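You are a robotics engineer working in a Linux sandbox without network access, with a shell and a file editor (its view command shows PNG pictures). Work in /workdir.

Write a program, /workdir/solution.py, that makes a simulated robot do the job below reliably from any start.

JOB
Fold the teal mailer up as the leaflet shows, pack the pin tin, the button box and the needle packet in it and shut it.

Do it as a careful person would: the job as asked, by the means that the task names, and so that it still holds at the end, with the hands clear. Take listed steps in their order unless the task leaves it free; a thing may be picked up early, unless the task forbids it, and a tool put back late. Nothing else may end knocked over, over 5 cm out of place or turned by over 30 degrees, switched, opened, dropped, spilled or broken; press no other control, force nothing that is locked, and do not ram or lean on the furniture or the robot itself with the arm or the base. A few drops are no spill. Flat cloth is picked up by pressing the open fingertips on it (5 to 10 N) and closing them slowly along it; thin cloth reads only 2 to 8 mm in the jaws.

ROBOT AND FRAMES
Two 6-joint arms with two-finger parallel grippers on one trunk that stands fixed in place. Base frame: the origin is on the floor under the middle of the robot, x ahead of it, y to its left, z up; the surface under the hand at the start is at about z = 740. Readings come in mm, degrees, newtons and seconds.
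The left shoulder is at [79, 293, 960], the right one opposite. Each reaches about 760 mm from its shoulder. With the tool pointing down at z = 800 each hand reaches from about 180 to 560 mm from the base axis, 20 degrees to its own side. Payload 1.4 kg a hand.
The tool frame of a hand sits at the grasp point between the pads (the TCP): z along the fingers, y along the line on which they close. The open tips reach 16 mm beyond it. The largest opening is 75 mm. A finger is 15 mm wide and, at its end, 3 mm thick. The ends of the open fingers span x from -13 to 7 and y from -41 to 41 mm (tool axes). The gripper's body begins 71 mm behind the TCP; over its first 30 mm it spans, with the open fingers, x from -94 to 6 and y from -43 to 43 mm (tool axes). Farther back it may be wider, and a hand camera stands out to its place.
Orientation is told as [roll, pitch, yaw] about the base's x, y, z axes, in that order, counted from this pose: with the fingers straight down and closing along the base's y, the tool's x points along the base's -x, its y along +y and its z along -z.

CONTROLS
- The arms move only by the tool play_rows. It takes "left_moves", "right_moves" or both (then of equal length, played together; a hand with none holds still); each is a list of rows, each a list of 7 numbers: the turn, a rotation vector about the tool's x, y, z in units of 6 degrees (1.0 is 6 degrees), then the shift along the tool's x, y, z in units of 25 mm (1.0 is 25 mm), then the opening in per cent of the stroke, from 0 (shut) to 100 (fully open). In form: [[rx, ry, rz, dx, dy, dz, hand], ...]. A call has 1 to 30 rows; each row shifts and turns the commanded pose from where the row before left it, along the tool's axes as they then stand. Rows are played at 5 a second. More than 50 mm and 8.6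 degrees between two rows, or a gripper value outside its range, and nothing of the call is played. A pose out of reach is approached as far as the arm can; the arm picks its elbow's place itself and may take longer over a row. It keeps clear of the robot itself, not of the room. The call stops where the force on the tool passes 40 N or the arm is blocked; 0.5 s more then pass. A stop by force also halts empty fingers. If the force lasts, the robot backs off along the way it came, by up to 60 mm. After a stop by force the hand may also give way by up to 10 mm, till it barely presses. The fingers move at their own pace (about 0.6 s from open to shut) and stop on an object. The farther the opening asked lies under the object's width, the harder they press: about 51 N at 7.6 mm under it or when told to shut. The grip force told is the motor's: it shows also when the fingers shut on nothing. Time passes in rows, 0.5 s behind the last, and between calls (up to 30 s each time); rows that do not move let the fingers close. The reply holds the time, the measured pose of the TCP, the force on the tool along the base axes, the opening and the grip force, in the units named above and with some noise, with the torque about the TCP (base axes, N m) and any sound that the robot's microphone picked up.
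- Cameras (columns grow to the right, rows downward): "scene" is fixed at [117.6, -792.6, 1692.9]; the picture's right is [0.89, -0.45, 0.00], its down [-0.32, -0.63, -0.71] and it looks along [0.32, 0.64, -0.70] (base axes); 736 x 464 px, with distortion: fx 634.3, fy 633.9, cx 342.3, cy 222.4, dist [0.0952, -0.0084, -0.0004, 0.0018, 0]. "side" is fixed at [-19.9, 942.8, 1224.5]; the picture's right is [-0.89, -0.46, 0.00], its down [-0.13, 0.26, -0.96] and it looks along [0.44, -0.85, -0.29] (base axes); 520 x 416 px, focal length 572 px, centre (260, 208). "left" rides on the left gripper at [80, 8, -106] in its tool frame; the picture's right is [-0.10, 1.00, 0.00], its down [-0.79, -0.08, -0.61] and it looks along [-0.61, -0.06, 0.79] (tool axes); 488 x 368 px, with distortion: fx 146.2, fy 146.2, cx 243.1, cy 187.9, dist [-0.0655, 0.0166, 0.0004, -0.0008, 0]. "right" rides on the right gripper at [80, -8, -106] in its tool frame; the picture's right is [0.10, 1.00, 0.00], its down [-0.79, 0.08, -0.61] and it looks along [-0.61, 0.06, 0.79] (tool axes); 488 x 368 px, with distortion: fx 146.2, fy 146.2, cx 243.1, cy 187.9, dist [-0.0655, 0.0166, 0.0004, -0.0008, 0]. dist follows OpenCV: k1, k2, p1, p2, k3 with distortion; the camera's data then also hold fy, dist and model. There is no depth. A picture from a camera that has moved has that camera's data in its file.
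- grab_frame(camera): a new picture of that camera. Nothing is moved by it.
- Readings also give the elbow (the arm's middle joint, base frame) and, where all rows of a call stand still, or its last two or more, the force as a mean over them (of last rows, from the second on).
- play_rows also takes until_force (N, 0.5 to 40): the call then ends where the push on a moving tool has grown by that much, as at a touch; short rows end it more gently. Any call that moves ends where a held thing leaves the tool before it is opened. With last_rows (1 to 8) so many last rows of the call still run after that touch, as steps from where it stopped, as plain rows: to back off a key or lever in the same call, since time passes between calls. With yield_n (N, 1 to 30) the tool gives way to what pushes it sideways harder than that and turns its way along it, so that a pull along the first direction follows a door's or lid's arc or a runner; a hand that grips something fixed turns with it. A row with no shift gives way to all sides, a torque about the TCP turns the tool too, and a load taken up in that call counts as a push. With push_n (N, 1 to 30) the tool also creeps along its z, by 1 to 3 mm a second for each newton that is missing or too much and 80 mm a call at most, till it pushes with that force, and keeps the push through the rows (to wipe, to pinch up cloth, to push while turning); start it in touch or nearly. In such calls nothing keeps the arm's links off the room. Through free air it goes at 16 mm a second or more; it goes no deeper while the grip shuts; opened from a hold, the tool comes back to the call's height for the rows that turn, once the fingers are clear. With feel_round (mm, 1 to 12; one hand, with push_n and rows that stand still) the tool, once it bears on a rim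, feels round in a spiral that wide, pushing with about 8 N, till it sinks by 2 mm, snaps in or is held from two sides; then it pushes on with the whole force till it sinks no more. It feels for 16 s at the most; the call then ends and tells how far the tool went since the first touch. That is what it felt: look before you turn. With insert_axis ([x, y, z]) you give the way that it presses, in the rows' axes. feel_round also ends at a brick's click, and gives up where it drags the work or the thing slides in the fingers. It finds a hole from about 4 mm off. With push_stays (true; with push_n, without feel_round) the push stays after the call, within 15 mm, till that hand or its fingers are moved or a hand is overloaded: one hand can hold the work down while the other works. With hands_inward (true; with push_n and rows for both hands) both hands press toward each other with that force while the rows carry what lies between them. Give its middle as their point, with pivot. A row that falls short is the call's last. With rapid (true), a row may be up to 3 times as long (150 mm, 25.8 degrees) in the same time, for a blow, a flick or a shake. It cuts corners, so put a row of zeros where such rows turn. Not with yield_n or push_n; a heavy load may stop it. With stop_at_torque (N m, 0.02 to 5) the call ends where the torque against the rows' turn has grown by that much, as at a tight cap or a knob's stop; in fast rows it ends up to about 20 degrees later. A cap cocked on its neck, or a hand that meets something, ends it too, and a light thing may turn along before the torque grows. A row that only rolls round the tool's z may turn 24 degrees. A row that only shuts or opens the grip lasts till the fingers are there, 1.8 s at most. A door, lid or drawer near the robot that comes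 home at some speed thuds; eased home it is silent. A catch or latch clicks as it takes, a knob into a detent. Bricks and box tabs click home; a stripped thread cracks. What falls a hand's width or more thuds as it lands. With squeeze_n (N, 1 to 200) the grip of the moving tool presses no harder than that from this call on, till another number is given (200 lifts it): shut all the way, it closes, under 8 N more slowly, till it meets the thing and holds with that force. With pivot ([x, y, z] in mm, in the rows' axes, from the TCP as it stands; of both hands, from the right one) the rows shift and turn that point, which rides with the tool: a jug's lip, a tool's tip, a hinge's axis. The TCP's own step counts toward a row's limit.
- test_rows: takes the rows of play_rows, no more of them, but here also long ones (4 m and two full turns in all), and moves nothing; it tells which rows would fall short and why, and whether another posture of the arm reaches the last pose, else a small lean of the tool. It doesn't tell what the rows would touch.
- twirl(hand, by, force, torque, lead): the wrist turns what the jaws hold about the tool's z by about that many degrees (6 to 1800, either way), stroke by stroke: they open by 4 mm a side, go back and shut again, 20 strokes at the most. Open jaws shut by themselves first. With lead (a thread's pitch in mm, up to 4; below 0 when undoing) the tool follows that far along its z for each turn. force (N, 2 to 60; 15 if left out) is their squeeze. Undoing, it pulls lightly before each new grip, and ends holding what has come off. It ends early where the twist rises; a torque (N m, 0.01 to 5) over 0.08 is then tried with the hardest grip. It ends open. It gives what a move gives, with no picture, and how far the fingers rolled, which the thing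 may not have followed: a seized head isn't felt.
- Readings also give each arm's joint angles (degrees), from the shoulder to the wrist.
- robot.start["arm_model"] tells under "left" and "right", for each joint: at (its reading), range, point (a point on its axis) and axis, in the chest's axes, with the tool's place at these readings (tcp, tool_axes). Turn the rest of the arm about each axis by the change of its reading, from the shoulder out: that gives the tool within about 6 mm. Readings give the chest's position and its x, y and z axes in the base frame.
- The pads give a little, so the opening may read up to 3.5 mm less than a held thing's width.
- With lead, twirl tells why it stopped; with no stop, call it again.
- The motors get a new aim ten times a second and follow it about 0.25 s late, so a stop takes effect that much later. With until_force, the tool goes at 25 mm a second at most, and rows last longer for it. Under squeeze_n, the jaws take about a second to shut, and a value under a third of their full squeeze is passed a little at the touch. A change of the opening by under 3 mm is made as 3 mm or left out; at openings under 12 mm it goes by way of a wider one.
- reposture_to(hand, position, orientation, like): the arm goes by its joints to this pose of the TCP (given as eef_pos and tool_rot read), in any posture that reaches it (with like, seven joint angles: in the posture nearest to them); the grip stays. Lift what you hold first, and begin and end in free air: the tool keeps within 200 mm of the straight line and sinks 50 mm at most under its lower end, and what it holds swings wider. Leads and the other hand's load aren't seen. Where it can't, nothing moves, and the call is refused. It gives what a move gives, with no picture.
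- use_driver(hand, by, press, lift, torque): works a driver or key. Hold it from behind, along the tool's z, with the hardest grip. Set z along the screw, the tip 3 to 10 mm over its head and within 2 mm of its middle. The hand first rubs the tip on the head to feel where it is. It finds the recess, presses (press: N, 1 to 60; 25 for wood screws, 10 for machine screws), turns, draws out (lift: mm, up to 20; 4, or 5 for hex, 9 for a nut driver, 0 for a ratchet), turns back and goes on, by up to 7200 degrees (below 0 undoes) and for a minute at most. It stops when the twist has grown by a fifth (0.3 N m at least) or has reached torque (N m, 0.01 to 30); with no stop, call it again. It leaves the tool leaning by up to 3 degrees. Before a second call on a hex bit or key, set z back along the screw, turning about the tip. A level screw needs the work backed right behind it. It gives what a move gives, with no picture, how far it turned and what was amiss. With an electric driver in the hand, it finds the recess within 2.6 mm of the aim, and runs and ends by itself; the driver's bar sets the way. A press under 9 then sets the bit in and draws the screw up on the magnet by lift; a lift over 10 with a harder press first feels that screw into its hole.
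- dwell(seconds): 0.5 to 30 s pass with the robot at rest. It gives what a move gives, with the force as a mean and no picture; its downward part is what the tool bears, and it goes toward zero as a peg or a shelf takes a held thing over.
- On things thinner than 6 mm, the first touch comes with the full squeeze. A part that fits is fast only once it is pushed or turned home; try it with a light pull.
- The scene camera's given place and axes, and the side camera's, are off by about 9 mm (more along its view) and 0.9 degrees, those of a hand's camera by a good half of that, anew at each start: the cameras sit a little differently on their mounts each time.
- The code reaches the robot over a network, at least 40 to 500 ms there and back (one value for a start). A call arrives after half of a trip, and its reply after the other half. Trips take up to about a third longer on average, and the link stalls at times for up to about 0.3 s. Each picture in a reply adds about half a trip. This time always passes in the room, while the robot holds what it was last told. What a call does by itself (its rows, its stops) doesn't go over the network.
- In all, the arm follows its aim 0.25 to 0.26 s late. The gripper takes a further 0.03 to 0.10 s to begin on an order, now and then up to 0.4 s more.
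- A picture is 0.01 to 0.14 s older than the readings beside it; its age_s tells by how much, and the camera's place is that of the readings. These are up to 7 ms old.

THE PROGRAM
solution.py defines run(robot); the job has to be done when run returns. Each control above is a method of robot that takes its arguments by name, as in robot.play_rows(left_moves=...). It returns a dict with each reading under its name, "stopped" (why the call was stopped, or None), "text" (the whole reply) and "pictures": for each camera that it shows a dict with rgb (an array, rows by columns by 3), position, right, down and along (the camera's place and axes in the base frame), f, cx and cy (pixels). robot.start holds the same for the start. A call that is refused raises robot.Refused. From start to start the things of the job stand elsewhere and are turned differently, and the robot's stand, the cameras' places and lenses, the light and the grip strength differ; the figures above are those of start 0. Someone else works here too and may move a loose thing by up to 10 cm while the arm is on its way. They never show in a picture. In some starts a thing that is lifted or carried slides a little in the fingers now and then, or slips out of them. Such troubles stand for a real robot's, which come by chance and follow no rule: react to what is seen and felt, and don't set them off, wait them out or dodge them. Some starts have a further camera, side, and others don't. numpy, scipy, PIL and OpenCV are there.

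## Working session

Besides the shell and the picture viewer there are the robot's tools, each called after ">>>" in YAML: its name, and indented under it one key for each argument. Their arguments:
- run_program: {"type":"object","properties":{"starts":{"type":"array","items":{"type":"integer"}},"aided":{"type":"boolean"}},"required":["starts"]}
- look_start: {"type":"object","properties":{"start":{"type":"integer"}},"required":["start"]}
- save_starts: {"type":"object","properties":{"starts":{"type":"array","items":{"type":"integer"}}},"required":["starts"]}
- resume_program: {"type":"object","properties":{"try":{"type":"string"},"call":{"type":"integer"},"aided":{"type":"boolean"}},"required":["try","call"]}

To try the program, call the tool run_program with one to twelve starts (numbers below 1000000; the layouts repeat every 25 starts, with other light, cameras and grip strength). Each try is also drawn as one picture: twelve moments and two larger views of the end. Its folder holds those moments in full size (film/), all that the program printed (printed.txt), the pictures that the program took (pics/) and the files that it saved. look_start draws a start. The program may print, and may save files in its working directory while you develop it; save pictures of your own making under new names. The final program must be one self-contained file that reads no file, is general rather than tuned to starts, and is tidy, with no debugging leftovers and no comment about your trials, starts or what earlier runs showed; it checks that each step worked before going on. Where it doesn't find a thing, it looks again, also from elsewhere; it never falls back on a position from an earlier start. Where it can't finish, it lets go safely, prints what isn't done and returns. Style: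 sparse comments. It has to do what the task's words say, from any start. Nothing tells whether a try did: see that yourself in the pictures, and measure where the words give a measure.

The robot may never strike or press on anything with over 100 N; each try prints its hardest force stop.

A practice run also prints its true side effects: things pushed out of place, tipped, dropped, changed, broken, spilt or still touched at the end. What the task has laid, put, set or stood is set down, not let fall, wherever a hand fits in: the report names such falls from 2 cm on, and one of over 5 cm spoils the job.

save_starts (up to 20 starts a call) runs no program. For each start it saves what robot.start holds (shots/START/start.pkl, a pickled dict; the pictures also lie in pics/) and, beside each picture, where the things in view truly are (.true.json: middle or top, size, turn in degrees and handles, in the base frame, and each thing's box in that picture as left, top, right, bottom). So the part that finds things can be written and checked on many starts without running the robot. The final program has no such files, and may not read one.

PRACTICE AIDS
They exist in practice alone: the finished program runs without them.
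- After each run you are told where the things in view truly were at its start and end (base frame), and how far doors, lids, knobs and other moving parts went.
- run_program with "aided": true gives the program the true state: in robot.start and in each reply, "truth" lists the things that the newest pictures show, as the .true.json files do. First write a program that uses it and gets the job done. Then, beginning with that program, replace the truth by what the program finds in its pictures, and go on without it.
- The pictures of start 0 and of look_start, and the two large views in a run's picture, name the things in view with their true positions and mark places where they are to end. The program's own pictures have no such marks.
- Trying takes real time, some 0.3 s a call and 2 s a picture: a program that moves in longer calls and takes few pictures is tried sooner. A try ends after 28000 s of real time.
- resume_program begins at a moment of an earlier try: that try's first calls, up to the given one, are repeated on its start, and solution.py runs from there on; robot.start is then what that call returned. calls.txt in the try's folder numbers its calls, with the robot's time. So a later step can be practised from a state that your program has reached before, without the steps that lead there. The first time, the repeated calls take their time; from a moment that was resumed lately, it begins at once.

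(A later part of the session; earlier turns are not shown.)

```bash
cd /workdir; cat src/a_geometry.py src/b_arm.py src/c_shapes.py
```

```text
"""Folds the teal mailer, packs the three items in it and shuts it.

Lengths are in mm and angles in degrees. The mailer's frame lies in the middle of its floor,
with x along the front wall and y toward the lid.
"""
import copy
import re
from contextlib import suppress

import cv2
import numpy as np
from scipy.ndimage import binary_opening, minimum_filter1d
from scipy.optimize import minimize
from scipy.spatial import cKDTree
from scipy.spatial.distance import cdist

X, Y, Z = np.eye(3)
TABLE = 740.0
CARD = 3.0
TIP = np.array([0.0, 0.0, 16.0])


class Setback(Exception):
    """A step did not go as planned."""


# ---------------------------------------------------------------- geometry

def unit(v):
    return np.asarray(v, float) / np.linalg.norm(v)


def cos_sin(angle):
    return np.cos(np.radians(angle)), np.sin(np.radians(angle))


def wrap(angle, period=360):
    return (angle + period / 2) % period - period / 2


def pose(position=(0, 0, 0), rotvec=(0, 0, 0)):
    T = np.eye(4)
    T[:3, :3] = cv2.Rodrigues(np.radians(np.asarray(rotvec, float)))[0]
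    T[:3, 3] = position
    return T


def turn(rotvec, about=(0, 0, 0)):
    T = pose(rotvec=rotvec)
    T[:3, 3] = about - T[:3, :3] @ about
    return T


def inv(T):
    return np.linalg.inv(T)


def rotvec_of(T):
    return np.degrees(cv2.Rodrigues(np.ascontiguousarray(T[:3, :3]))[0].ravel())


def apply(T, points):
    return np.asarray(points, float) @ T[:3, :3].T + T[:3, 3]


def blend(A, B, t):
    T = A @ pose(rotvec=t * rotvec_of(inv(A) @ B))
    T[:3, 3] = A[:3, 3] + t * (B[:3, 3] - A[:3, 3])
    return T


def raised(T, height):
    return pose(Z * height) @ T


def backed(T, distance):
    return T @ pose(-Z * distance)


def lean(toward_x=0.0, toward_y=0.0):
    """Direction of fingers that point down, with the wrist leaning by these angles."""
    return -unit([np.tan(np.radians(toward_x)), np.tan(np.radians(toward_y)), 1])


def tool(point, along, camera_side, at=TIP):
    """Tool pose that puts the tool's point `at` on `point`."""
    z = unit(along)
    x = unit(camera_side - z * np.dot(camera_side, z))
    T = np.eye(4)
    T[:3, :3] = np.c_[x, np.cross(z, x), z]
    T[:3, 3] = point - T[:3, :3] @ at
    return T


def chain_end(lengths, folds):
    """End point and direction of a chain of hinged panels."""
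    angles = np.cumsum(folds)
    return np.array(cos_sin(angles)) @ lengths, angles[-1]


def around(point, radius):
    return point + radius * np.array([[0, 0, 0]] + [[*cos_sin(angle), 0] for angle in range(0, 360, 45)])


def slopes(function, x, indices=None, step=0.05):
    """Derivatives of a vector function, one column for each index."""
    x = np.asarray(x, float)
    here = function(x)
    shifts = np.eye(len(x))[slice(None) if indices is None else indices]
    return np.stack([(function(x + step * shift) - here) / step for shift in shifts], -1)


# ---------------------------------------------------------------- arms

LIMITS = np.array([[-148, 173], [-88, 118], [24, 175], [-88, 88], [2, 178], [-118, 118]])
STIFFNESS = np.array([5, 5, 4, 0.25, 0.25, 0.2])  # N m per degree
FRICTION = np.array([0.18, 0.3, 0.2, 0.35, 0.3, 0.4])  # degrees by which a joint trails its aim
ZEROED_AT = np.array([400.0, 300.0, 800.0])  # about here the readings fit whatever the joints' offsets
SHOULDER = np.array([60.0, 300.0, 960.0])
UPPER_ARM, FOREARM, ELBOW_KINK = 264.0, 252.24, 13.76
FULL_STRETCH = 508.0  # with a straighter elbow the joints' friction reads as an overload
FINGER_HEIGHT = [0, 6, 12, 21, 28, 34, 42, 50, 59, 66, 76]
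FINGER_BACK = [-8, -11, -17, -26, -33, -40, -52, -68, -88, -92, -92]
FINGER_THICKNESS = [3, 3, 3.5, 5, 7, 9, 12, 16, 21, 23, 23]


def finger_points(width, heights=FINGER_HEIGHT, across=7):
    points = []
    for height in heights:
        back = np.interp(height, FINGER_HEIGHT, FINGER_BACK)
        outer = width / 2 + np.interp(height, FINGER_HEIGHT, FINGER_THICKNESS)
        points += [[x, y, TIP[2] - height] for x in np.linspace(back, 7, 2 + int((7 - back) / across))
                   for y in (-outer, outer)]
    return np.array(points)


GRIPPER_SPHERES = np.array(
    [[x, y, z, 0] for x in np.linspace(-94, 6, 9) for y in np.linspace(-43, 43, 7) for z in (-71, -85)
     if abs(y) > 40 or x < -90 or x > 5]
    + [[-44, 0, z, 30] for z in range(-100, -170, -14)]
    + [[x, 0, -106, 6] for x in range(-10, 80, 12)] + [[80, 0, -108, 18]], float)


def camera_pose(picture):
    return tool(picture["position"], picture["along"], np.array(picture["right"]), np.zeros(3))


class Arm:
    """Kinematics and calibration of one arm. All poses are true ones, not readings."""

    def __init__(self, name, reply):
        self.name, self.reply = name, reply
        self.side = 1 if name == "left" else -1
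        self.mirror = np.diag([1.0, self.side, 1, 1])
        self.errors = np.zeros(18)  # joint offsets, the camera's shift and turn, the base's shift and turn
        self.base = np.eye(4)
        self.zeroed = self.solve(tool(apply(self.mirror, ZEROED_AT), -Z, -X, np.zeros(3)))[0]
        self.mount = inv(self.reading) @ camera_pose(reply["pictures"][name])
        self.tip_in_camera = None
        self.opening = self.width
        self.lead, self.trim = np.zeros((2, 6))  # what the commands add against friction and against sag
        self.command = self.reading
        self.other = self.aim = self.hold = None

    def links(self, q):
        radial = np.array([*cos_sin(-q[0]), 0])
        normal = np.array([-radial[1], radial[0], 0])
        c, s = cos_sin(np.array([q[1], q[1] + q[2] - ELBOW_KINK, q[1] + q[2] + q[3], q[4], q[5], q[1] + q[2]]))
        shoulder = SHOULDER + 20 * radial
        elbow = shoulder + UPPER_ARM * (radial * s[0] + Z * c[0])
        wrist = elbow + FOREARM * (radial * s[1] + Z * c[1])
        forward, level = radial * s[2] + Z * c[2], radial * c[2] - Z * s[2]
        z = forward * s[3] - normal * c[3]
        x = level * c[4] - np.cross(z, level) * s[4]
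        hand = wrist + 74 * forward
        T = tool(hand + 44 * x, z, x, -166.3 * Z)
        joints = np.array([shoulder, elbow, elbow + 60 * (Z * s[5] - radial * c[5]), wrist, hand, hand - 50 * level])
        return self.mirror @ T @ self.mirror, apply(self.mirror, joints)

    def nominal(self, q):
        return self.links(q)[0]

    def forward(self, q):
        return self.base @ self.nominal(q)

    def base_with(self, errors):
        here, there = self.nominal(self.zeroed)[:3, 3], self.nominal(self.zeroed + errors[:6])[:3, 3]
        return turn(errors[15:18], here) @ pose(errors[12:15] + here - there)

    def corrected(self, reading, joints, errors):
        return self.base_with(errors) @ self.nominal(joints + errors[:6]) @ inv(self.nominal(joints)) @ reading

    def solve(self, T):
        """Joint angles for a pose, and their least margin to the limits."""
        x, _, z, point = (self.mirror @ inv(self.base) @ T @ self.mirror)[:3].T
        hand = point - 44 * x - 166.3 * z - SHOULDER
        azimuth = np.degrees(np.arctan2(hand[1], hand[0]))
        radial = np.array([*cos_sin(azimuth), 0])
        normal = np.array([-radial[1], radial[0], 0])
        pitch = np.degrees(np.arctan2(z @ radial, z[2]))
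        c, s = cos_sin(pitch)
        out, up = hand @ radial - 74 * s - 20, hand[2] - 74 * c
        span = np.clip(np.hypot(out, up), 30, UPPER_ARM + FOREARM - 0.01)
        q2 = np.degrees(np.arctan2(out, up) - np.arccos((UPPER_ARM**2 + span**2 - FOREARM**2) / (2 * UPPER_ARM * span)))
        q3 = np.degrees(np.arccos((span**2 - UPPER_ARM**2 - FOREARM**2) / (2 * UPPER_ARM * FOREARM))) + ELBOW_KINK
        level = radial * c - Z * s
        q = np.array([-azimuth, q2, q3, wrap(pitch - q2 - q3), 90 + np.degrees(np.arcsin(np.clip(z @ normal, -1, 1))),
                      -np.degrees(np.arctan2(x @ np.cross(z, level), x @ level))])
        margins = (q - self.errors[:6] - LIMITS.T) * [[1], [-1]]
        return q, min(margins.min(), (FULL_STRETCH - np.hypot(out, up)) / 3)

    def aim_at(self, T):
        """Sets the aim and returns the command that takes the tool there."""
        q = self.solve(T)[0]
        self.aim, self.lead = T, np.clip(self.lead + q - self.solve(self.aim)[0], -FRICTION, FRICTION)
        return self.nominal(q - self.errors[:6] + self.lead + self.trim) @ inv(self.forward(q)) @ T

    def true_up(self):
        """At rest in free air: has the next command make up for what the tool is off its aim."""
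        miss = self.solve(self.aim)[0] - self.solve(self.pose)[0]
        strain = self.lead + miss
        self.trim = np.clip(self.trim + strain - np.clip(strain, -FRICTION, FRICTION), -1.2, 1.2)
        self.lead = np.clip(strain + 3 * miss, -FRICTION, FRICTION)

    def loaded(self, T, force, at=TIP):
        """The aim at which the soft joints exert `force` while the tool rests at T."""
        q = self.solve(T)[0]
        torques = force @ slopes(lambda a: apply(self.forward(a), at), q) * np.degrees(1e-3)
        return self.forward(q + torques / STIFFNESS) @ inv(self.forward(q)) @ T

    def spheres(self, T, width):
        joints = apply(self.base, self.links(self.solve(T)[0])[1])
        hand = np.r_[np.pad(finger_points(width), ((0, 0), (0, 1))), GRIPPER_SPHERES]
        hand[:, :3] = apply(T, hand[:, :3])
        return np.vstack([hand] + [np.c_[np.linspace(joints[i], joints[i + 1], n), np.full(n, radius)]
                                   for i, n, radius in ((4, 4, 42), (3, 4, 43), (2, 10, 46), (1, 2, 75), (0, 8, 38))])

    @property
    def joints(self):
        return np.delete(self.reply[self.name + "_joint angles"], 2)

    @property
    def reading(self):
        roll, pitch, yaw = self.reply[self.name + "_tool_rot"]
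        return pose(self.reply[self.name + "_eef_pos"], Z * yaw) @ turn(Y * pitch) @ turn(X * roll) @ turn(Y * 180)

    @property
    def pose(self):
        return self.corrected(self.reading, self.joints, self.errors)

    @property
    def force(self):
        return np.array(self.reply[self.name + "_contact_force"])

    @property
    def width(self):
        return self.reply[self.name + "_gripper_width"]

    @property
    def squeeze(self):
        return self.reply[self.name + "_finger_force"]


# ---------------------------------------------------------------- shapes

def arc(x, y, radius, start, end):
    return [(x + radius * c, y + radius * s) for c, s in zip(*cos_sin(np.linspace(start, end, 5)))]


def blank_panels():
    """For each panel of the flat blank: parent, a point on its crease, the crease's axis, outline."""
    def symmetric(half):
        return np.r_[half, np.multiply(half, (-1, 1))[::-1]]

    panels = {
        "floor": (None, None, None, symmetric([(78.3, -46.5), (78.3, 46.5)])),
        "front": ("floor", -46.5 * Y, -X, symmetric(arc(0, -101.5, 10.6, 80, 0) + [(75, -101.5), (75, -46.5)])),
        "back": ("floor", 46.5 * Y, X, symmetric([(75, 46.5), (75, 101.5)])),
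        "lid": ("back", 101.5 * Y, X, symmetric([(67, 101.5), (67, 191.3)])),
        "tuck": ("lid", 191.3 * Y, X, symmetric([(62.5, 191.3)] + arc(40.5, 218, 22, 0, 90))),
    }
    ear = np.array([(75, 50), (114, 50), (117.2, 53.5), (117.2, 83.5), (92, 98.6), (75, 99.2)])
    for side in (1, -1):
        for name, parent, outline in (
                ("front ear", "front", ear * (1, -1)),
                ("back ear", "back", ear),
                ("outer wall", "floor", [(78.3, -48), (133.4, -48), (133.4, 48), (78.3, 48)]),
                ("wall top", ("outer wall", side), [(133.4, -43.9), (140.2, -43.9), (140.2, 43.9), (133.4, 43.9)]),
                ("inner wall", ("wall top", side), [(140.2, -43.9), (193, -41), (193, 41), (140.2, 43.9)]),
                ("wing", "lid", [(67, 103.5), (80, 107), (95, 118.5), (105, 129), (113, 143), (113, 169), (67, 185)])):
            panels[name, side] = (parent, side * outline[0][0] * X, -side * Y, np.multiply(outline, (side, 1)))
    return panels


PANELS = blank_panels()
SLOT = {name: 5 + i for i, name in enumerate(PANELS) if i}
FLAPS = [name for name in PANELS if name == "tuck" or name[0].endswith(("ear", "wing"))]

CREASE_RANGES = np.transpose([(-48, 135) if name in FLAPS else (-60, 92) if name == "lid" else (-2, 100) for name in SLOT])


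class Shape:
    """Faces on rigid parts. A state is x, y, z, yaw, two tilts and any crease angles."""

    def __init__(self, colour, faces):
        self.colour = colour
        outlines = [np.concatenate([np.linspace(a, b, 1 + int(np.linalg.norm(b - a) / 5), endpoint=False)
                                    for a, b in zip(corners, np.roll(corners, -1, 0))]) for _, corners in faces]
        counts = [len(outline) for outline in outlines]
        self.local = np.pad(np.concatenate(outlines), ((0, 0), (0, 1)), constant_values=1)
        self.part = np.repeat([part for part, _ in faces], counts)
        self.faces = np.split(np.arange(sum(counts)), np.cumsum(counts)[:-1])
        self.next = np.concatenate([np.roll(face, -1) for face in self.faces])

    def frames(self, state):
        return [placement(state)]

    def bounded(self, state):
        return state

    def points(self, state, chosen=slice(None)):
        return np.einsum("nij,nj->ni", np.array(self.frames(state))[self.part[chosen], :3], self.local[chosen])

    def likeness(self, state, view):
        evidence = view.evidence[self.colour]
        return cv2.sumElems(cv2.bitwise_and(evidence, evidence, mask=view.render(self, state)[0]))[0]


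class Mailer(Shape):
    MAP_ORIGIN = 250

    def __init__(self):
        faces, self.map = [], np.full((2 * self.MAP_ORIGIN,) * 2, 255, np.uint8)
        for part, (*_, outline) in enumerate(PANELS.values()):
            corners = np.pad(outline[::int(np.sign(cv2.contourArea(outline.astype(np.float32), True)))], ((0, 0), (0, 1)))
            faces += [(part, corners + Z * CARD / 2), (part, corners[::-1] - Z * CARD / 2)]
            cv2.fillPoly(self.map, [np.round(outline[:, ::-1] + self.MAP_ORIGIN).astype(np.int32)], part)
        super().__init__("teal", faces)
        self.filling = [np.pad(8.0 * np.argwhere(self.map[::8, ::8] == part) - self.MAP_ORIGIN, ((0, 0), (0, 1)))
                        for part in range(len(PANELS))]
        along = (self.local[self.next] - self.local)[:, :3]
        on_flap = np.isin(self.part, [SLOT[name] - 5 for name in FLAPS]) & (self.local[:, 1] != PANELS["tuck"][1][1])
        self.cut = np.flatnonzero(on_flap & (self.local[:, 2] > 0) & (abs(along[:, 0]) > abs(along[:, 1])))
        self.cut_middles = np.c_[self.local[self.cut, :2] + along[self.cut, :2] / 2, np.tile([0, 1], (len(self.cut), 1))]
        self.cut_areas = np.cross(along[self.cut], Z) * CARD

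    def likeness(self, state, view):
        """Also counts the flaps' cut edges, whose brown flutes stand out where teal lies behind teal."""
        frames, eye = np.array(self.frames(state)), view.camera[:3, 3]
        points = np.einsum("nij,nj->ni", frames[self.part[self.cut], :3], self.cut_middles)
        areas = np.einsum("nij,nj->ni", frames[self.part[self.cut], :3, :3], self.cut_areas)
        sizes = (areas * (eye - points)).sum(1).clip(0) * view.lens["f"] ** 2 / np.linalg.norm(eye - points, axis=1) ** 3
        local = np.array([apply(inv(frame), np.r_[points, [eye]]) for frame in frames])
        rays = local[:, -1:] - local[:, :-1]
        share = -local[:, :-1, 2:] / (rays[..., 2:] + 1e-9)
        i, j = np.moveaxis((local[:, :-1] + share * rays + self.MAP_ORIGIN)[..., :2].clip(0, len(self.map) - 1).astype(int), -1, 0)
        hidden = ((self.map[i, j] == np.arange(len(frames))[:, None]) & (abs(share[..., 0] - 0.51) < 0.49)).any(0)
        return super().likeness(state, view) + 5 * (sizes * ~hidden) @ sample(view.flutes, view.project(points)[None])[0]

    def frames(self, state):
        frames = {"floor": placement(state)}
        for name, slot in SLOT.items():
            parent, point, axis, _ = PANELS[name]
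            frames[name] = frames[parent] @ turn(axis * state[slot], point)
        return list(frames.values())

    def bounded(self, state):
        return np.r_[state[:6], state[6:].clip(*CREASE_RANGES)]

    def frame(self, state, name):
        return self.frames(state)[list(PANELS).index(name)]

    def cloud(self, state):
        return np.vstack([self.points(state)] + [apply(*pair) for pair in zip(self.frames(state), self.filling)])


class Item(Shape):
    HEIGHT = 16.0

    def __init__(self, name, colour, length, width, place):
        self.name, self.length, self.width, self.place = name, length, width, place
        top = np.array([[1, 1, 1], [-1, 1, 1], [-1, -1, 1], [1, -1, 1]]) * [length, width, self.HEIGHT] / 2
        foot = top * [1, 1, -1]
        sides = [np.array([top[i - 1], foot[i - 1], foot[i], top[i]]) for i in range(4)]
        super().__init__(colour, [(0, corners) for corners in [top] + sides])
        self.state = None


def finger_shape(width):
    faces = []
    for side in (1, -1):
        edge = [[6.3, side * (width / 2 + out), z] for out, z in ((0, 12.4), (1.5, 12.4), (6.3, -15), (15, -36), (0, -36))]
        pad = [[x, side * width / 2, z] for x, z in ((6.3, 12.4), (6.3, -36), (-41.6, -36), (-18.4, 0.5), (-7, 12.4))]
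        faces += [(0, np.array(edge[::-side])), (0, np.array(pad[::-side]))]
    return Shape("dark", faces)


def placement(state):
    return pose(state[:3], [state[4], state[5], 0]) @ turn(Z * state[3])


def state_of(T):
    yaw = np.degrees(np.arctan2(T[1, 0] - T[0, 1], T[0, 0] + T[1, 1]))
    return np.r_[T[:3, 3], yaw, rotvec_of(T @ turn(-Z * yaw))[:2]]


def flat_state(x, y, yaw):
    return np.r_[x, y, TABLE + CARD / 2, yaw, np.zeros(2 + len(SLOT))]


def creased(state, angles):
    state = state.copy()
    state[[SLOT[name] for name in angles]] = list(angles.values())
    return state


MAILER = Mailer()
FLAT = np.zeros(6 + len(SLOT))
```

```bash
cd /workdir; cat src/d_vision.py src/e_rig.py
```

```text
# ---------------------------------------------------------------- vision

def chroma(rgb):
    scale = rgb.max(-1) + 10
    return (rgb[..., 0] - rgb[..., 1]) / scale, (rgb[..., 1] - rgb[..., 2]) / scale


def sample(image, pixels):
    pixels = pixels.astype(np.float32)
    return cv2.remap(image, pixels[..., 0], pixels[..., 1], cv2.INTER_LINEAR)


def in_sight(camera, points, other_arm, lowest):
    """Which points a hand's camera sees past the other arm and its own gripper, which begins at `lowest`."""
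    rays, centres = apply(inv(camera), points), apply(inv(camera), other_arm[::3, :3])
    u, v = np.moveaxis(rays[..., :2] / rays[..., 2:].clip(1), -1, 0)
    tangents = np.sqrt(((centres**2).sum(1) - (other_arm[::3, 3] + 10) ** 2).clip(0))
    lengths = np.linalg.norm(rays, axis=-1, keepdims=True)
    hidden = ((rays @ centres.T > lengths * tangents) & (lengths > tangents)).any(-1)
    return (abs(u) < 1.6) & (v > -1.2) & (v < (1.3 * abs(u) - 0.55).clip(lowest, 1.2)) & ~hidden


class View:
    """A hand camera's picture. Its evidence is 1 on a colour, -1 on bare wood and 0 elsewhere."""

    def __init__(self, arm, picture):
        self.arm, self.lens, self.joints, self.reading = arm, picture, arm.joints, arm.reading
        self.rgb = picture["rgb"].astype(np.float32)
        self.camera = self.camera_with(arm.errors)
        self.other_arm = arm.other.spheres(arm.other.pose, arm.other.width)
        smooth = cv2.GaussianBlur(self.rgb, (0, 0), 0.7)
        red, yellow = chroma(smooth)
        self.yellowness = yellow
        teal = (red < -0.13) & (abs(yellow - 0.07) < 0.19)
        wood = (red > 0.04) & (yellow > 0.11) & (yellow < 0.35)
        dark = (smooth[..., 0] < 0.42 * np.median(smooth[wood | (red == red.max())][:, 0])) & (red > -0.06) & (yellow > -0.1)
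        wood &= ~dark
        masks = {"teal": teal, "dark": dark, "red": (red > 0.42) & (yellow < 0.15), "blue": yellow < -0.17,
                 "yellow": (yellow > 0.38) & (abs(red - 0.19) < 0.17)}
        ridges = (cv2.morphologyEx(red, cv2.MORPH_TOPHAT, np.ones((7, 7))) / 0.2).clip(0, 1)
        self.flutes = cv2.GaussianBlur(ridges - np.float32(0.3) * teal, (0, 0), 0.8)
        self.evidence = {colour: np.float32(mask) - (~mask & (wood | teal)) for colour, mask in masks.items()}

    def camera_with(self, errors):
        return self.arm.corrected(self.reading, self.joints, errors) @ self.arm.mount @ pose(errors[6:9], errors[9:12])

    def project(self, points):
        local = apply(inv(self.camera), points)
        x, y = np.moveaxis(local[..., :2] / np.maximum(local[..., 2:], 5), -1, 0)
        k1, k2, p1, p2, k3 = self.lens.get("dist", np.zeros(5))
        r = np.minimum(x * x + y * y, 9)
        gain = 1 + r * (k1 + r * (k2 + r * k3))
        x, y = x * gain + 2 * p1 * x * y + p2 * (r + 2 * x * x), y * gain + p1 * (r + 2 * y * y) + 2 * p2 * x * y
        focal = self.lens["f"], self.lens.get("fy", self.lens["f"])
        return np.clip(np.stack([x, y], -1) * focal + (self.lens["cx"], self.lens["cy"]), -3000, 3000)

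    def render(self, shape, state):
        """Mask of the shape, its outline pixels and the indices of those that face the camera."""
        pixels = self.project(shape.points(state))
        mask = np.zeros(self.rgb.shape[:2], np.uint8)
        facing = [face for face in shape.faces if cv2.contourArea(pixels[face].astype(np.float32), True) < 0]
        for face in facing:
            cv2.fillPoly(mask, [np.round(pixels[face] * 16).astype(np.int32)], 1, shift=4)
        return mask, pixels, np.concatenate(facing + [np.zeros(0, int)])

    def edges(self, shape, state, reach):
        """Silhouette points, their outward normals and how far out the picture's edge lies (nan if unseen)."""
        mask, pixels, chosen = self.render(shape, state)
        along = pixels[shape.next[chosen]] - pixels[chosen]
        length = np.linalg.norm(along, axis=1, keepdims=True) + 1e-9
        middle, normals = pixels[chosen] + along / 2, along[:, ::-1] * (-1, 1) / length
        framed = (middle > 4).all(1) & (middle < np.array(mask.shape[::-1]) - 5).all(1)
        keep = framed & (length[:, 0] > 0.8) & (np.linalg.norm(shape.points(state, chosen) - self.camera[:3, 3], axis=1) > 95)
        if keep.any():
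            keep &= sample(mask, middle[:, None] + normals[:, None] * [[2], [4]]).sum(1) == 0
        chosen, middle, normals = chosen[keep], middle[keep], normals[keep]
        if not len(chosen):
            return chosen, normals, np.zeros(0)
        offsets, half = np.arange(-reach - 2.5, reach + 2.6, 0.5), 5
        lines = middle[:, None] + normals[:, None] * offsets[:, None]
        evidence, rgb = sample(self.evidence[shape.colour], lines), sample(self.rgb, lines)
        windows = np.lib.stride_tricks.sliding_window_view(rgb, 2 * half + 1, axis=1)
        contrast = windows[..., 0] - windows[..., -1]
        cover = np.einsum("nkcw,nkc->nkw", windows - windows[..., -1:], contrast) / ((contrast**2).sum(-1) + 1)[..., None]
        shift = (np.clip(cover, 0, 1).sum(-1) - half - 0.5) / 2
        crossing = (evidence[:, :-2 * half] > 0.6) & (evidence[:, 2 * half:] < -0.6) & (abs(shift) < 0.6)
        gaps = np.where(crossing, offsets[half:-half] + shift, np.inf)
        gaps = gaps[np.arange(len(gaps)), abs(gaps).argmin(1)]
        hidden = (abs(evidence[:, [len(offsets) // 2 - half, len(offsets) // 2 + half]]) < 0.3).any(1)
        return chosen, normals, np.where(np.isinf(gaps) & hidden, np.nan, gaps)


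def overlap(shape, state, views):
    return sum(shape.likeness(state, view) for view in views)


def climb(shape, state, steps, views, scales=(1, 0.5, 0.25), least_gain=0):
    """Coarse search for the state that covers most of the shape's colour."""
    best = overlap(shape, state, views)
    moves = np.eye(len(state))[list(steps)] * np.array(list(steps.values()))[:, None]
    for scale in scales:
        for _ in range(8):
            before = best
            for move in np.r_[moves, -moves] * scale:
                moved = shape.bounded(state + move)
                score = overlap(shape, moved, views)
                if score > best + least_gain:
                    best, state = score, moved
            if best == before:
                break
    return best, state


def scan(state, name, hope, views):
    """The state with the best angle for one flap; where the pictures tell nothing, that is the one hoped for."""
    def score(angle):
        return overlap(MAILER, creased(state, {name: angle}), views) - 8 * np.log1p(((angle - hope) / 15) ** 2)

    rough = max(range(-48, 135, 4), key=score)
    return creased(state, {name: max(range(rough - 3, rough + 4), key=score)})


class Fit:
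    """Least-squares match of a shape's silhouette to the pictures' edges, under a prior."""

    def __init__(self, shape, state, spread, views, prior=None, reaches=(9, 6, 4, 3, 2, 2)):
        prior = state if prior is None else prior
        free = np.flatnonzero(spread)
        stiffness = np.diag(spread[free] ** -2.0)
        self.state, self.camera = state.copy(), views[0].camera
        for reach in reaches:
            rows, gaps = [], []
            for view in views:
                chosen, normals, seen = view.edges(shape, self.state, reach)
                ends = np.r_[chosen, shape.next[chosen]]
                motion = slopes(lambda s: view.project(shape.points(s, ends)), self.state, free)
                rows.append(np.einsum("enik,ni->nk", motion.reshape(2, -1, 2, len(free)), normals) / 2)
                gaps.append(seen)
            rows, gaps = np.concatenate(rows), np.concatenate(gaps)
            found = np.isfinite(gaps)
            rows, misses, noise = rows[found], np.zeros(found.sum()), max(0.5, reach / 4)
            for _ in range(5):
                weighted = rows.T / (noise**2 + misses**2) / 3
                self.information = weighted @ rows + stiffness
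                change = np.linalg.solve(self.information,
                                         weighted @ gaps[found] + stiffness @ (prior - self.state)[free])
                misses = gaps[found] - rows @ change
            self.state[free] += change
            self.state = shape.bounded(self.state)
        self.matched = int((abs(misses) < 1.5).sum())
        self.quality = self.matched / max(1, (~np.isnan(gaps)).sum())


GRID = np.stack(np.meshgrid(np.arange(60, 960, 4.0), np.arange(-760, 520, 4.0), [TABLE], indexing="ij"), -1)[:, :, 0]


def blobs(view, colour, height):
    """Middle and area of each patch of a colour, as if it lay at this height over the table."""
    seen = sample(view.evidence[colour], view.project(GRID + Z * height)) > 0.5
    count, labels = cv2.connectedComponents(cv2.morphologyEx(seen.astype(np.uint8), cv2.MORPH_CLOSE, np.ones((3, 3))))
    return sorted(((16.0 * (labels == i).sum(), *GRID[labels == i].mean(0)[:2]) for i in range(1, count)), reverse=True)


def top_view(views, images, height=0):
    """One layer on the grid for each picture, masked where it doesn't show that place."""
    layers = []
    for view, image in zip(views, images):
        pixels = view.project(GRID + Z * height)
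        seen = sample(view.evidence["dark"], pixels) < 0.5
        seen[seen] = in_sight(view.camera, GRID[seen], view.other_arm, 0.2)
        layers.append(np.ma.array(sample(image, pixels), mask=~seen))
    return np.ma.array(layers)


def find_table(views, blank):
    """Limits of the free table top: near edge, leaflet (for each y of the grid), left end and reels."""
    xs, ys = GRID[:, 0, 0], GRID[0, :, 1]
    x, y = apply(placement(blank), 45 * Y)[:2]
    wood = top_view(views, [-view.evidence["teal"] for view in views])
    tint = top_view(views, [view.yellowness for view in views])
    around = np.hypot(GRID[..., 0] - x, GRID[..., 1] - y) < 230
    for layer, bare in zip(tint, wood):
        layer -= np.ma.median(layer[around & (bare.filled(0) > 0.9)])
    tint, wood = np.ma.median(tint, axis=0), wood.mean(0).filled(0)
    covered = sum((top_view(views, [view.evidence[colour] for view in views], 8) > 0.5).mean(0).filled(0)
                  for colour in ("red", "yellow", "blue"))
    covered = cv2.dilate(np.uint8((covered > 0.3) & (GRID[..., 1] > y)), np.ones((5, 5))) > 0
    covered |= cKDTree(MAILER.cloud(blank)).query(GRID)[0] < 14

    def step(profile, places, low, high):
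        rise = np.convolve(profile, np.repeat([1, -1], 4), "same")
        return places[np.where((places > low) & (places < high), rise, -np.inf).argmax()] - 2

    tint = np.ma.array(tint.clip(-0.1, 0), mask=tint.mask | covered)
    near = step(np.ma.median(tint[:, abs(ys - y) < 300], axis=1).filled(-0.1), xs, 110, x)
    rows = (xs > near + 20) & (xs < near + 340)
    left_end = step(-np.ma.median(tint[rows], axis=0).filled(-0.1), ys, y + 150, 450)
    blocked = ~covered & ((wood < 0.5) | (tint.filled(-1) < -0.09))
    right_end = ys[(blocked[rows].mean(0) > 0.2) & (ys < y - 130) | (ys == ys[0])].max() + 24
    blocked &= (GRID[..., 0] > x + 130) & (ys > right_end) & (ys < left_end - 15)
    far = np.where(binary_opening(blocked, np.ones((8, 8))), GRID[..., 0], xs[-1]).min(0) - 6
    return near, minimum_filter1d(far, 9), left_end, right_end


def find_item(item, views, table, height=0):
    """State of an item that lies at this height on a part of the grid, or None."""
    votes = top_view(views, [view.evidence[item.colour] for view in views], height + 12) > 0.5
    density = cv2.blur(votes.mean(0).filled(0) * table, (7, 7))
    i, j = np.unravel_index(density.argmax(), density.shape)
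    views = [view for view, seen in zip(views, votes.filled(False)) if seen[i - 3:i + 4, j - 3:j + 4].sum() > 20]
    if not views:
        return None
    views = sorted(views, key=lambda view: np.linalg.norm(view.camera[:3, 3] - GRID[i, j]))[:3]
    starts = [np.r_[GRID[i, j] + Z * (height + item.HEIGHT / 2), yaw, 0, 0] for yaw in (0, 45, 90, 135)]
    rough = max((climb(item, s, {0: 6, 1: 6, 3: 15}, views) for s in starts), key=lambda t: t[0])[1]
    fit = Fit(item, rough, np.array([10, 10, 0, 15, 0, 0]), views, reaches=(4, 3, 2, 2))
    return fit.state if fit.matched > 10 and fit.quality > 0.5 else None


def find_blank(view):
    """Rough state of the flat blank from one picture, or None."""
    patches = blobs(view, "teal", 0)
    if not patches or patches[0][0] < 30000:
        return None
    starts = [flat_state(*(patches[0][1:] - apply(turn(Z * yaw), 45 * Y)[:2]), yaw) for yaw in range(0, 360, 20)]
    tries = sorted((climb(MAILER, s, {0: 24, 1: 24, 3: 10}, [view], [1]) for s in starts), key=lambda t: -t[0])
    return max((climb(MAILER, s, {0: 12, 1: 12, 3: 5}, [view]) for _, s in tries[:5]), key=lambda t: t[0])[1]


def find_fingertips(arm, views):
    """Where the middle of the open fingertips lies in the camera's frame, or None."""
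    mount = arm.mount @ pose(arm.errors[6:9], arm.errors[9:12])
    views = [copy.copy(view) for view in views]
    for view in views:
        view.camera = mount
    fit = Fit(finger_shape(arm.width), np.zeros(6), np.array([5, 5, 5, 0.3, 0.3, 0.3]), views)
    return apply(inv(mount) @ placement(fit.state), TIP) if fit.matched > 20 * len(views) else None


def calibrate(arms, sightings):
    """Joint offsets and camera mounts from sightings (view, fit, rest) of the flat blank.

    Sightings with the same `rest` saw the blank in the same place. Returns its last place.
    """
    x = np.r_[arms[0].errors, arms[1].errors, np.zeros(3 + 3 * sightings[-1][2])]
    for _, fit, rest in sightings:
        x[36 + 3 * rest:][:3] = fit.state[[0, 1, 3]]
    spread = np.r_[2 * [0.5, 0.5, 0.5, 3, 2, 3, 4, 4, 7, 0.4, 0.4, 0.4, 2, 2, 2, 0.4, 0.4, 0.2], np.full(len(x) - 36, 1e4)]
    for attempt in range(5):
        information, pull = np.diag(spread**-2.0), -x / spread**2
        for view, fit, rest in sightings:
            def miss(v):
                state = state_of(fit.camera @ inv(view.camera_with(v)) @ placement(flat_state(*v[18:])))
                return wrap(state - fit.state[:6])

            slots = np.r_[18 * arms.index(view.arm) + np.arange(18), 36 + 3 * rest + np.arange(3)]
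            error, rows = miss(x[slots]), slopes(miss, x[slots])
            weight = np.linalg.inv(np.linalg.inv(fit.information) + 0.12**2 * rows[:, :6] @ rows[:, :6].T)
            if attempt > 1:
                weight /= 1 + (error @ weight @ error / 30) ** 2
            information[np.ix_(slots, slots)] += rows.T @ weight @ rows
            pull[slots] -= rows.T @ weight @ error
        for i, arm in enumerate(arms):
            def tip_miss(v):
                return apply(inv(arm.mount @ pose(v[:3], v[3:])), TIP) - arm.tip_in_camera

            if arm.tip_in_camera is not None:
                slots = 18 * i + np.arange(6, 12)
                rows = slopes(tip_miss, x[slots])
                information[np.ix_(slots, slots)] += rows.T @ rows / 0.5**2
                pull[slots] -= rows.T @ tip_miss(x[slots]) / 0.5**2
        x += np.linalg.solve(information, pull)
    for arm, errors in zip(arms, (x[:18], x[18:36])):
        arm.errors, arm.base = errors, arm.base_with(errors)
    for view, *_ in sightings:
        view.camera = view.camera_with(view.arm.errors)
    return flat_state(*x[-3:])


# ---------------------------------------------------------------- motion

JOINT_WEIGHTS = np.array([1, 1, 1, 1, 1, 0.5])


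class Rig:
    """Moves both arms by true poses and keeps them clear of the room and of each other."""

    def __init__(self, robot):
        self.robot = robot
        self.arms = self.left, self.right = [Arm(name, robot.start) for name in ("left", "right")]
        self.left.other, self.right.other = self.right, self.left
        self.random = np.random.default_rng(1)
        self.near, self.far, self.left_end, self.right_end = 0.0, np.full(GRID.shape[1], 520.0), 0.0, 1e3
        self.middle, self.platform, self.berth = 0.0, np.array([186.0, 872.0]), 5
        self.clicks = 0
        self.settle()

    def note(self, reply):
        for arm in self.arms:
            arm.reply = reply
        return self.listen(reply)

    def listen(self, reply):
        self.clicks += bool(re.search(r"heard:.*click", reply["text"]))
        return reply

    def settle(self):
        for arm in self.arms:
            arm.aim = arm.pose

    def wait(self, seconds):
        self.note(self.robot.dwell(seconds=seconds))

    def picture(self, arm):
        return View(arm, self.listen(self.robot.grab_frame(camera=arm.name))["pictures"][arm.name])

    def move(self, arm, poses, opening=None, step=20, rest=1):
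        """Goes through the poses. A single opening is set at once, a list of them along the way."""
        poses = np.reshape(poses, (-1, 4, 4))
        if opening is not None and not np.ndim(opening):
            arm.opening, opening = opening, None
        self.play([{arm: (T, arm.opening if opening is None else opening[i])} for i, T in enumerate(poses)], step, rest)

    def move_both(self, legs, step=20, rest=1):
        self.play([{arm: (T, arm.opening) for arm, T in leg.items()} for leg in legs], step, rest)

    def jaws(self, arm, opening, rest=3):
        self.move(arm, arm.aim, opening, rest=rest)

    def play(self, legs, step, rest):
        rows, reached, leg_of_row = {arm: [] for arm in self.arms}, {arm: [] for arm in self.arms}, []
        for index, leg in enumerate(legs):
            goals = {arm: leg.get(arm, (arm.aim, arm.opening)) for arm in self.arms}
            commands = {arm: arm.aim_at(goals[arm][0]) for arm in self.arms}
            changes = [inv(arm.command) @ commands[arm] for arm in self.arms]
            count = 1 + int(max(max(np.linalg.norm(D[:3, 3]) / step, np.linalg.norm(rotvec_of(D)) / min(8, 0.7 * step))
                                for D in changes))
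            for arm in self.arms:
                path = [blend(arm.command, commands[arm], t) for t in np.linspace(0, 1, count + 1)]
                for A, B, opening in zip(path, path[1:], np.linspace(arm.opening, goals[arm][1], count + 1)[1:]):
                    D = inv(A) @ B
                    rows[arm].append(np.r_[rotvec_of(D) / 6, D[:3, 3] / 25, min(100, opening / 0.75)].tolist())
                    reached[arm].append((B, opening))
                arm.command, arm.opening = commands[arm], goals[arm][1]
            leg_of_row += [index] * count
        for arm in self.arms:
            rows[arm] += [[0] * 6 + rows[arm][-1][6:]] * rest
        for first in range(0, len(leg_of_row) + rest, 30):
            moves = {arm.name + "_moves": rows[arm][first:first + 30] for arm in self.arms}
            reply = self.note(self.robot.play_rows(**moves))
            stop, short = reply["stopped"], re.findall(r"(\w+) hand out of reach", reply["text"])
            if stop or short:
                number = re.search(r"row (\d+)", stop or "")
                row = min(first + (int(number[1]) if number else 30), len(leg_of_row)) - 1
                for arm in self.arms:
                    arm.command, arm.opening = reached[arm][row]
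                    if stop or arm.name in short:
                        arm.command = arm.reading
                if stop and "left the tool" in stop:
                    return self.play(legs[leg_of_row[row]:], step, rest)
                self.platform += 8 * ("robot's body" in reply["text"])
                self.berth += 8 * ("other arm" in reply["text"])
                self.settle()
                raise Setback(stop or "a pose is out of reach")

    def table_margins(self, points):
        """Room between points and the leaflet, the reels and the robot's platform."""
        x, y, z = points[:, :3].T
        return [np.interp(y, GRID[0, :, 1], self.far) + 0.3 * (z - TABLE) - x,
                np.maximum(y - self.right_end, z - TABLE - 90),
                np.maximum((points[:, [0, 2]] - self.platform).max(1), np.minimum(x - 86, 785 - z))]

    def margins(self, arm, T, opening, other, things):
        """Room left at a pose; `other` are the other arm's spheres, `things` a tree of points to keep off."""
        spheres = arm.spheres(T, opening)
        centres, index = spheres[:, :3], np.arange(len(spheres))
        housing = np.linalg.norm(centres - apply(arm.mirror, SHOULDER - 20 * Z), axis=1) - 90
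        gaps = self.table_margins(centres) + [
            np.where(index < len(index) - 20, housing, np.inf),
            np.where(index < 24, np.inf, centres[:, 2] - TABLE + 8),
            (cdist(centres, other[:, :3]) - other[:, 3]).min(1) - self.berth,
            things.query(centres, distance_upper_bound=120)[0]]
        return np.r_[(gaps - spheres[:, 3]).min(1), 3 * arm.solve(T)[1]]

    def clearance(self, arm, poses, opening, things):
        other = arm.other.spheres(arm.other.pose, arm.other.opening)
        return min(self.margins(arm, T, opening, other, things).min() for T in poses)

    def things(self):
        return cKDTree(np.zeros((1, 3)))

    def travel(self, arm, goal, opening=None):
        """Goes to a pose through free air, by the first route that leaves room."""
        self.regain_aim(arm)
        opening = arm.opening if opening is None else opening
        widest, things = max(opening, arm.opening), self.things()
        wanted = min(20, self.clearance(arm, [arm.aim, goal], widest, things) - 2)

        def joints(T):
            return np.clip(arm.solve(T)[0], *(LIMITS.T + arm.errors[:6] + [[5], [-5]]))

        def route(lift_from, lift_to, by_home):
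            stops = [raised(arm.aim, lift_from)] * (lift_from > 0) + [self.home_pose(arm)] * by_home
            stops = [arm.solve(arm.aim)[0], *map(joints, stops + [raised(goal, lift_to)] * (lift_to > 0)), arm.solve(goal)[0]]
            return [arm.forward(q) for a, b in zip(stops, stops[1:])
                    for q in np.linspace(a, b, 2 + int((abs(b - a) / [4, 4, 5, 7, 7, 8]).max()))[1:]]

        best = -np.inf, None
        for choice in sorted(np.ndindex(4, 4, 2), key=lambda c: c[0] + c[1] + 2.5 * c[2]):
            poses = route(50 * choice[0], 50 * choice[1], choice[2])
            best = max(best, (self.clearance(arm, poses, widest, things), poses), key=lambda option: option[0])
            if best[0] >= wanted:
                break
        self.move(arm, best[1], opening, step=40)
        if self.regain_aim(arm):
            raise Setback("the hand is not where it was sent")
        arm.true_up()

    def regain_aim(self, arm):
        """Takes the reading for the command if the tool rests far off its aim in free air."""
        def astray():
            return np.linalg.norm((arm.pose - arm.aim)[:3, 3]) > 20

        if astray():
            self.wait(1.5)
        lost = astray()
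        if lost:
            arm.command, arm.aim = arm.reading, arm.pose
        return lost

    def within_reach(self, arm, T):
        """The pose, tipped about the fingertips as far as the reach asks."""
        tip = apply(T, TIP)
        axis = unit(np.cross(Z, apply(arm.mirror, SHOULDER) - tip))
        return max((turn(axis * angle, tip) @ T for angle in (0, 7, 14, -7, 21, -14, 28)),
                   key=lambda option: min(4, arm.solve(option)[1]))

    def home_pose(self, arm):
        return tool([330, self.middle + 300 * arm.side, 905], lean(8, 8 * arm.side), 0.6 * arm.side * Y - X)

    def go_home(self, arm):
        if not np.allclose(arm.aim, self.home_pose(arm), atol=0.2):
            self.travel(arm, self.home_pose(arm))

    def viewpoints(self, arm, target, distance, count):
        """Poses from which the hand's camera sees the target over its fingers, with their joint angles."""
        options, things = [], self.things()
        for _ in range(4000):
            T = tool(np.zeros(3), lean(*self.random.uniform(-40, 40, 2)), np.array([*self.random.normal(size=2), 0]))
            camera = T @ arm.mount
            sight = camera[:3, :3] @ unit(self.random.uniform([-0.5, -0.6, 1], [0.5, -0.2, 1]))
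            T = pose(target - camera[:3, 3] - sight * distance * self.random.uniform(0.85, 1.2)) @ T
            if sight[2] < -0.7 and arm.solve(T)[1] > 10 and self.clearance(arm, [T], 75, things) > 25:
                options.append(T)
                if len(options) == count:
                    break
        options = options or [self.home_pose(arm)]
        return options, np.array([arm.solve(T)[0] for T in options]) * JOINT_WEIGHTS

    def tour(self, arm, target, distance, count):
        """Viewpoints that differ as much as they can."""
        options, angles = self.viewpoints(arm, target, distance, 12 * count)
        taken = []
        while len(taken) < min(count, len(options)):
            taken.append(cdist(angles, angles[taken] if taken else [angles.mean(0)]).min(1).argmax())
        return [options[i] for i in sorted(taken, key=lambda i: angles[i, 5])]

    def glances(self, arm, points, distance, like, count=3, merit=lambda eye: 0):
        """Pictures of some points: first a good one from a posture like the given one, then from elsewhere."""
        target = points.mean(0)
        options, angles = self.viewpoints(arm, target, distance, 60)
        cameras, other = np.array(options) @ arm.mount, arm.other.spheres(arm.other.pose, arm.other.opening)
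        eyes = cameras[:, :3, 3]
        scores = np.array([in_sight(camera, points, other, -0.15).mean() + merit(eye) + 0.4 * unit(eye - target)[2]
                           - 0.3 * np.linalg.norm(eye - target) / distance for camera, eye in zip(cameras, eyes)])
        scores -= (1 - cdist(eyes, points).min(1) / 160).clip(0)
        scores -= np.linalg.norm(angles - arm.solve(like)[0] * JOINT_WEIGHTS, axis=1) / 700
        for _ in range(count):
            best = scores.argmax()
            self.travel(arm, options[best])
            yield self.picture(arm)
            scores -= 0.5 * np.exp(-((np.linalg.norm(eyes - eyes[best], axis=1) / 130) ** 2))
```

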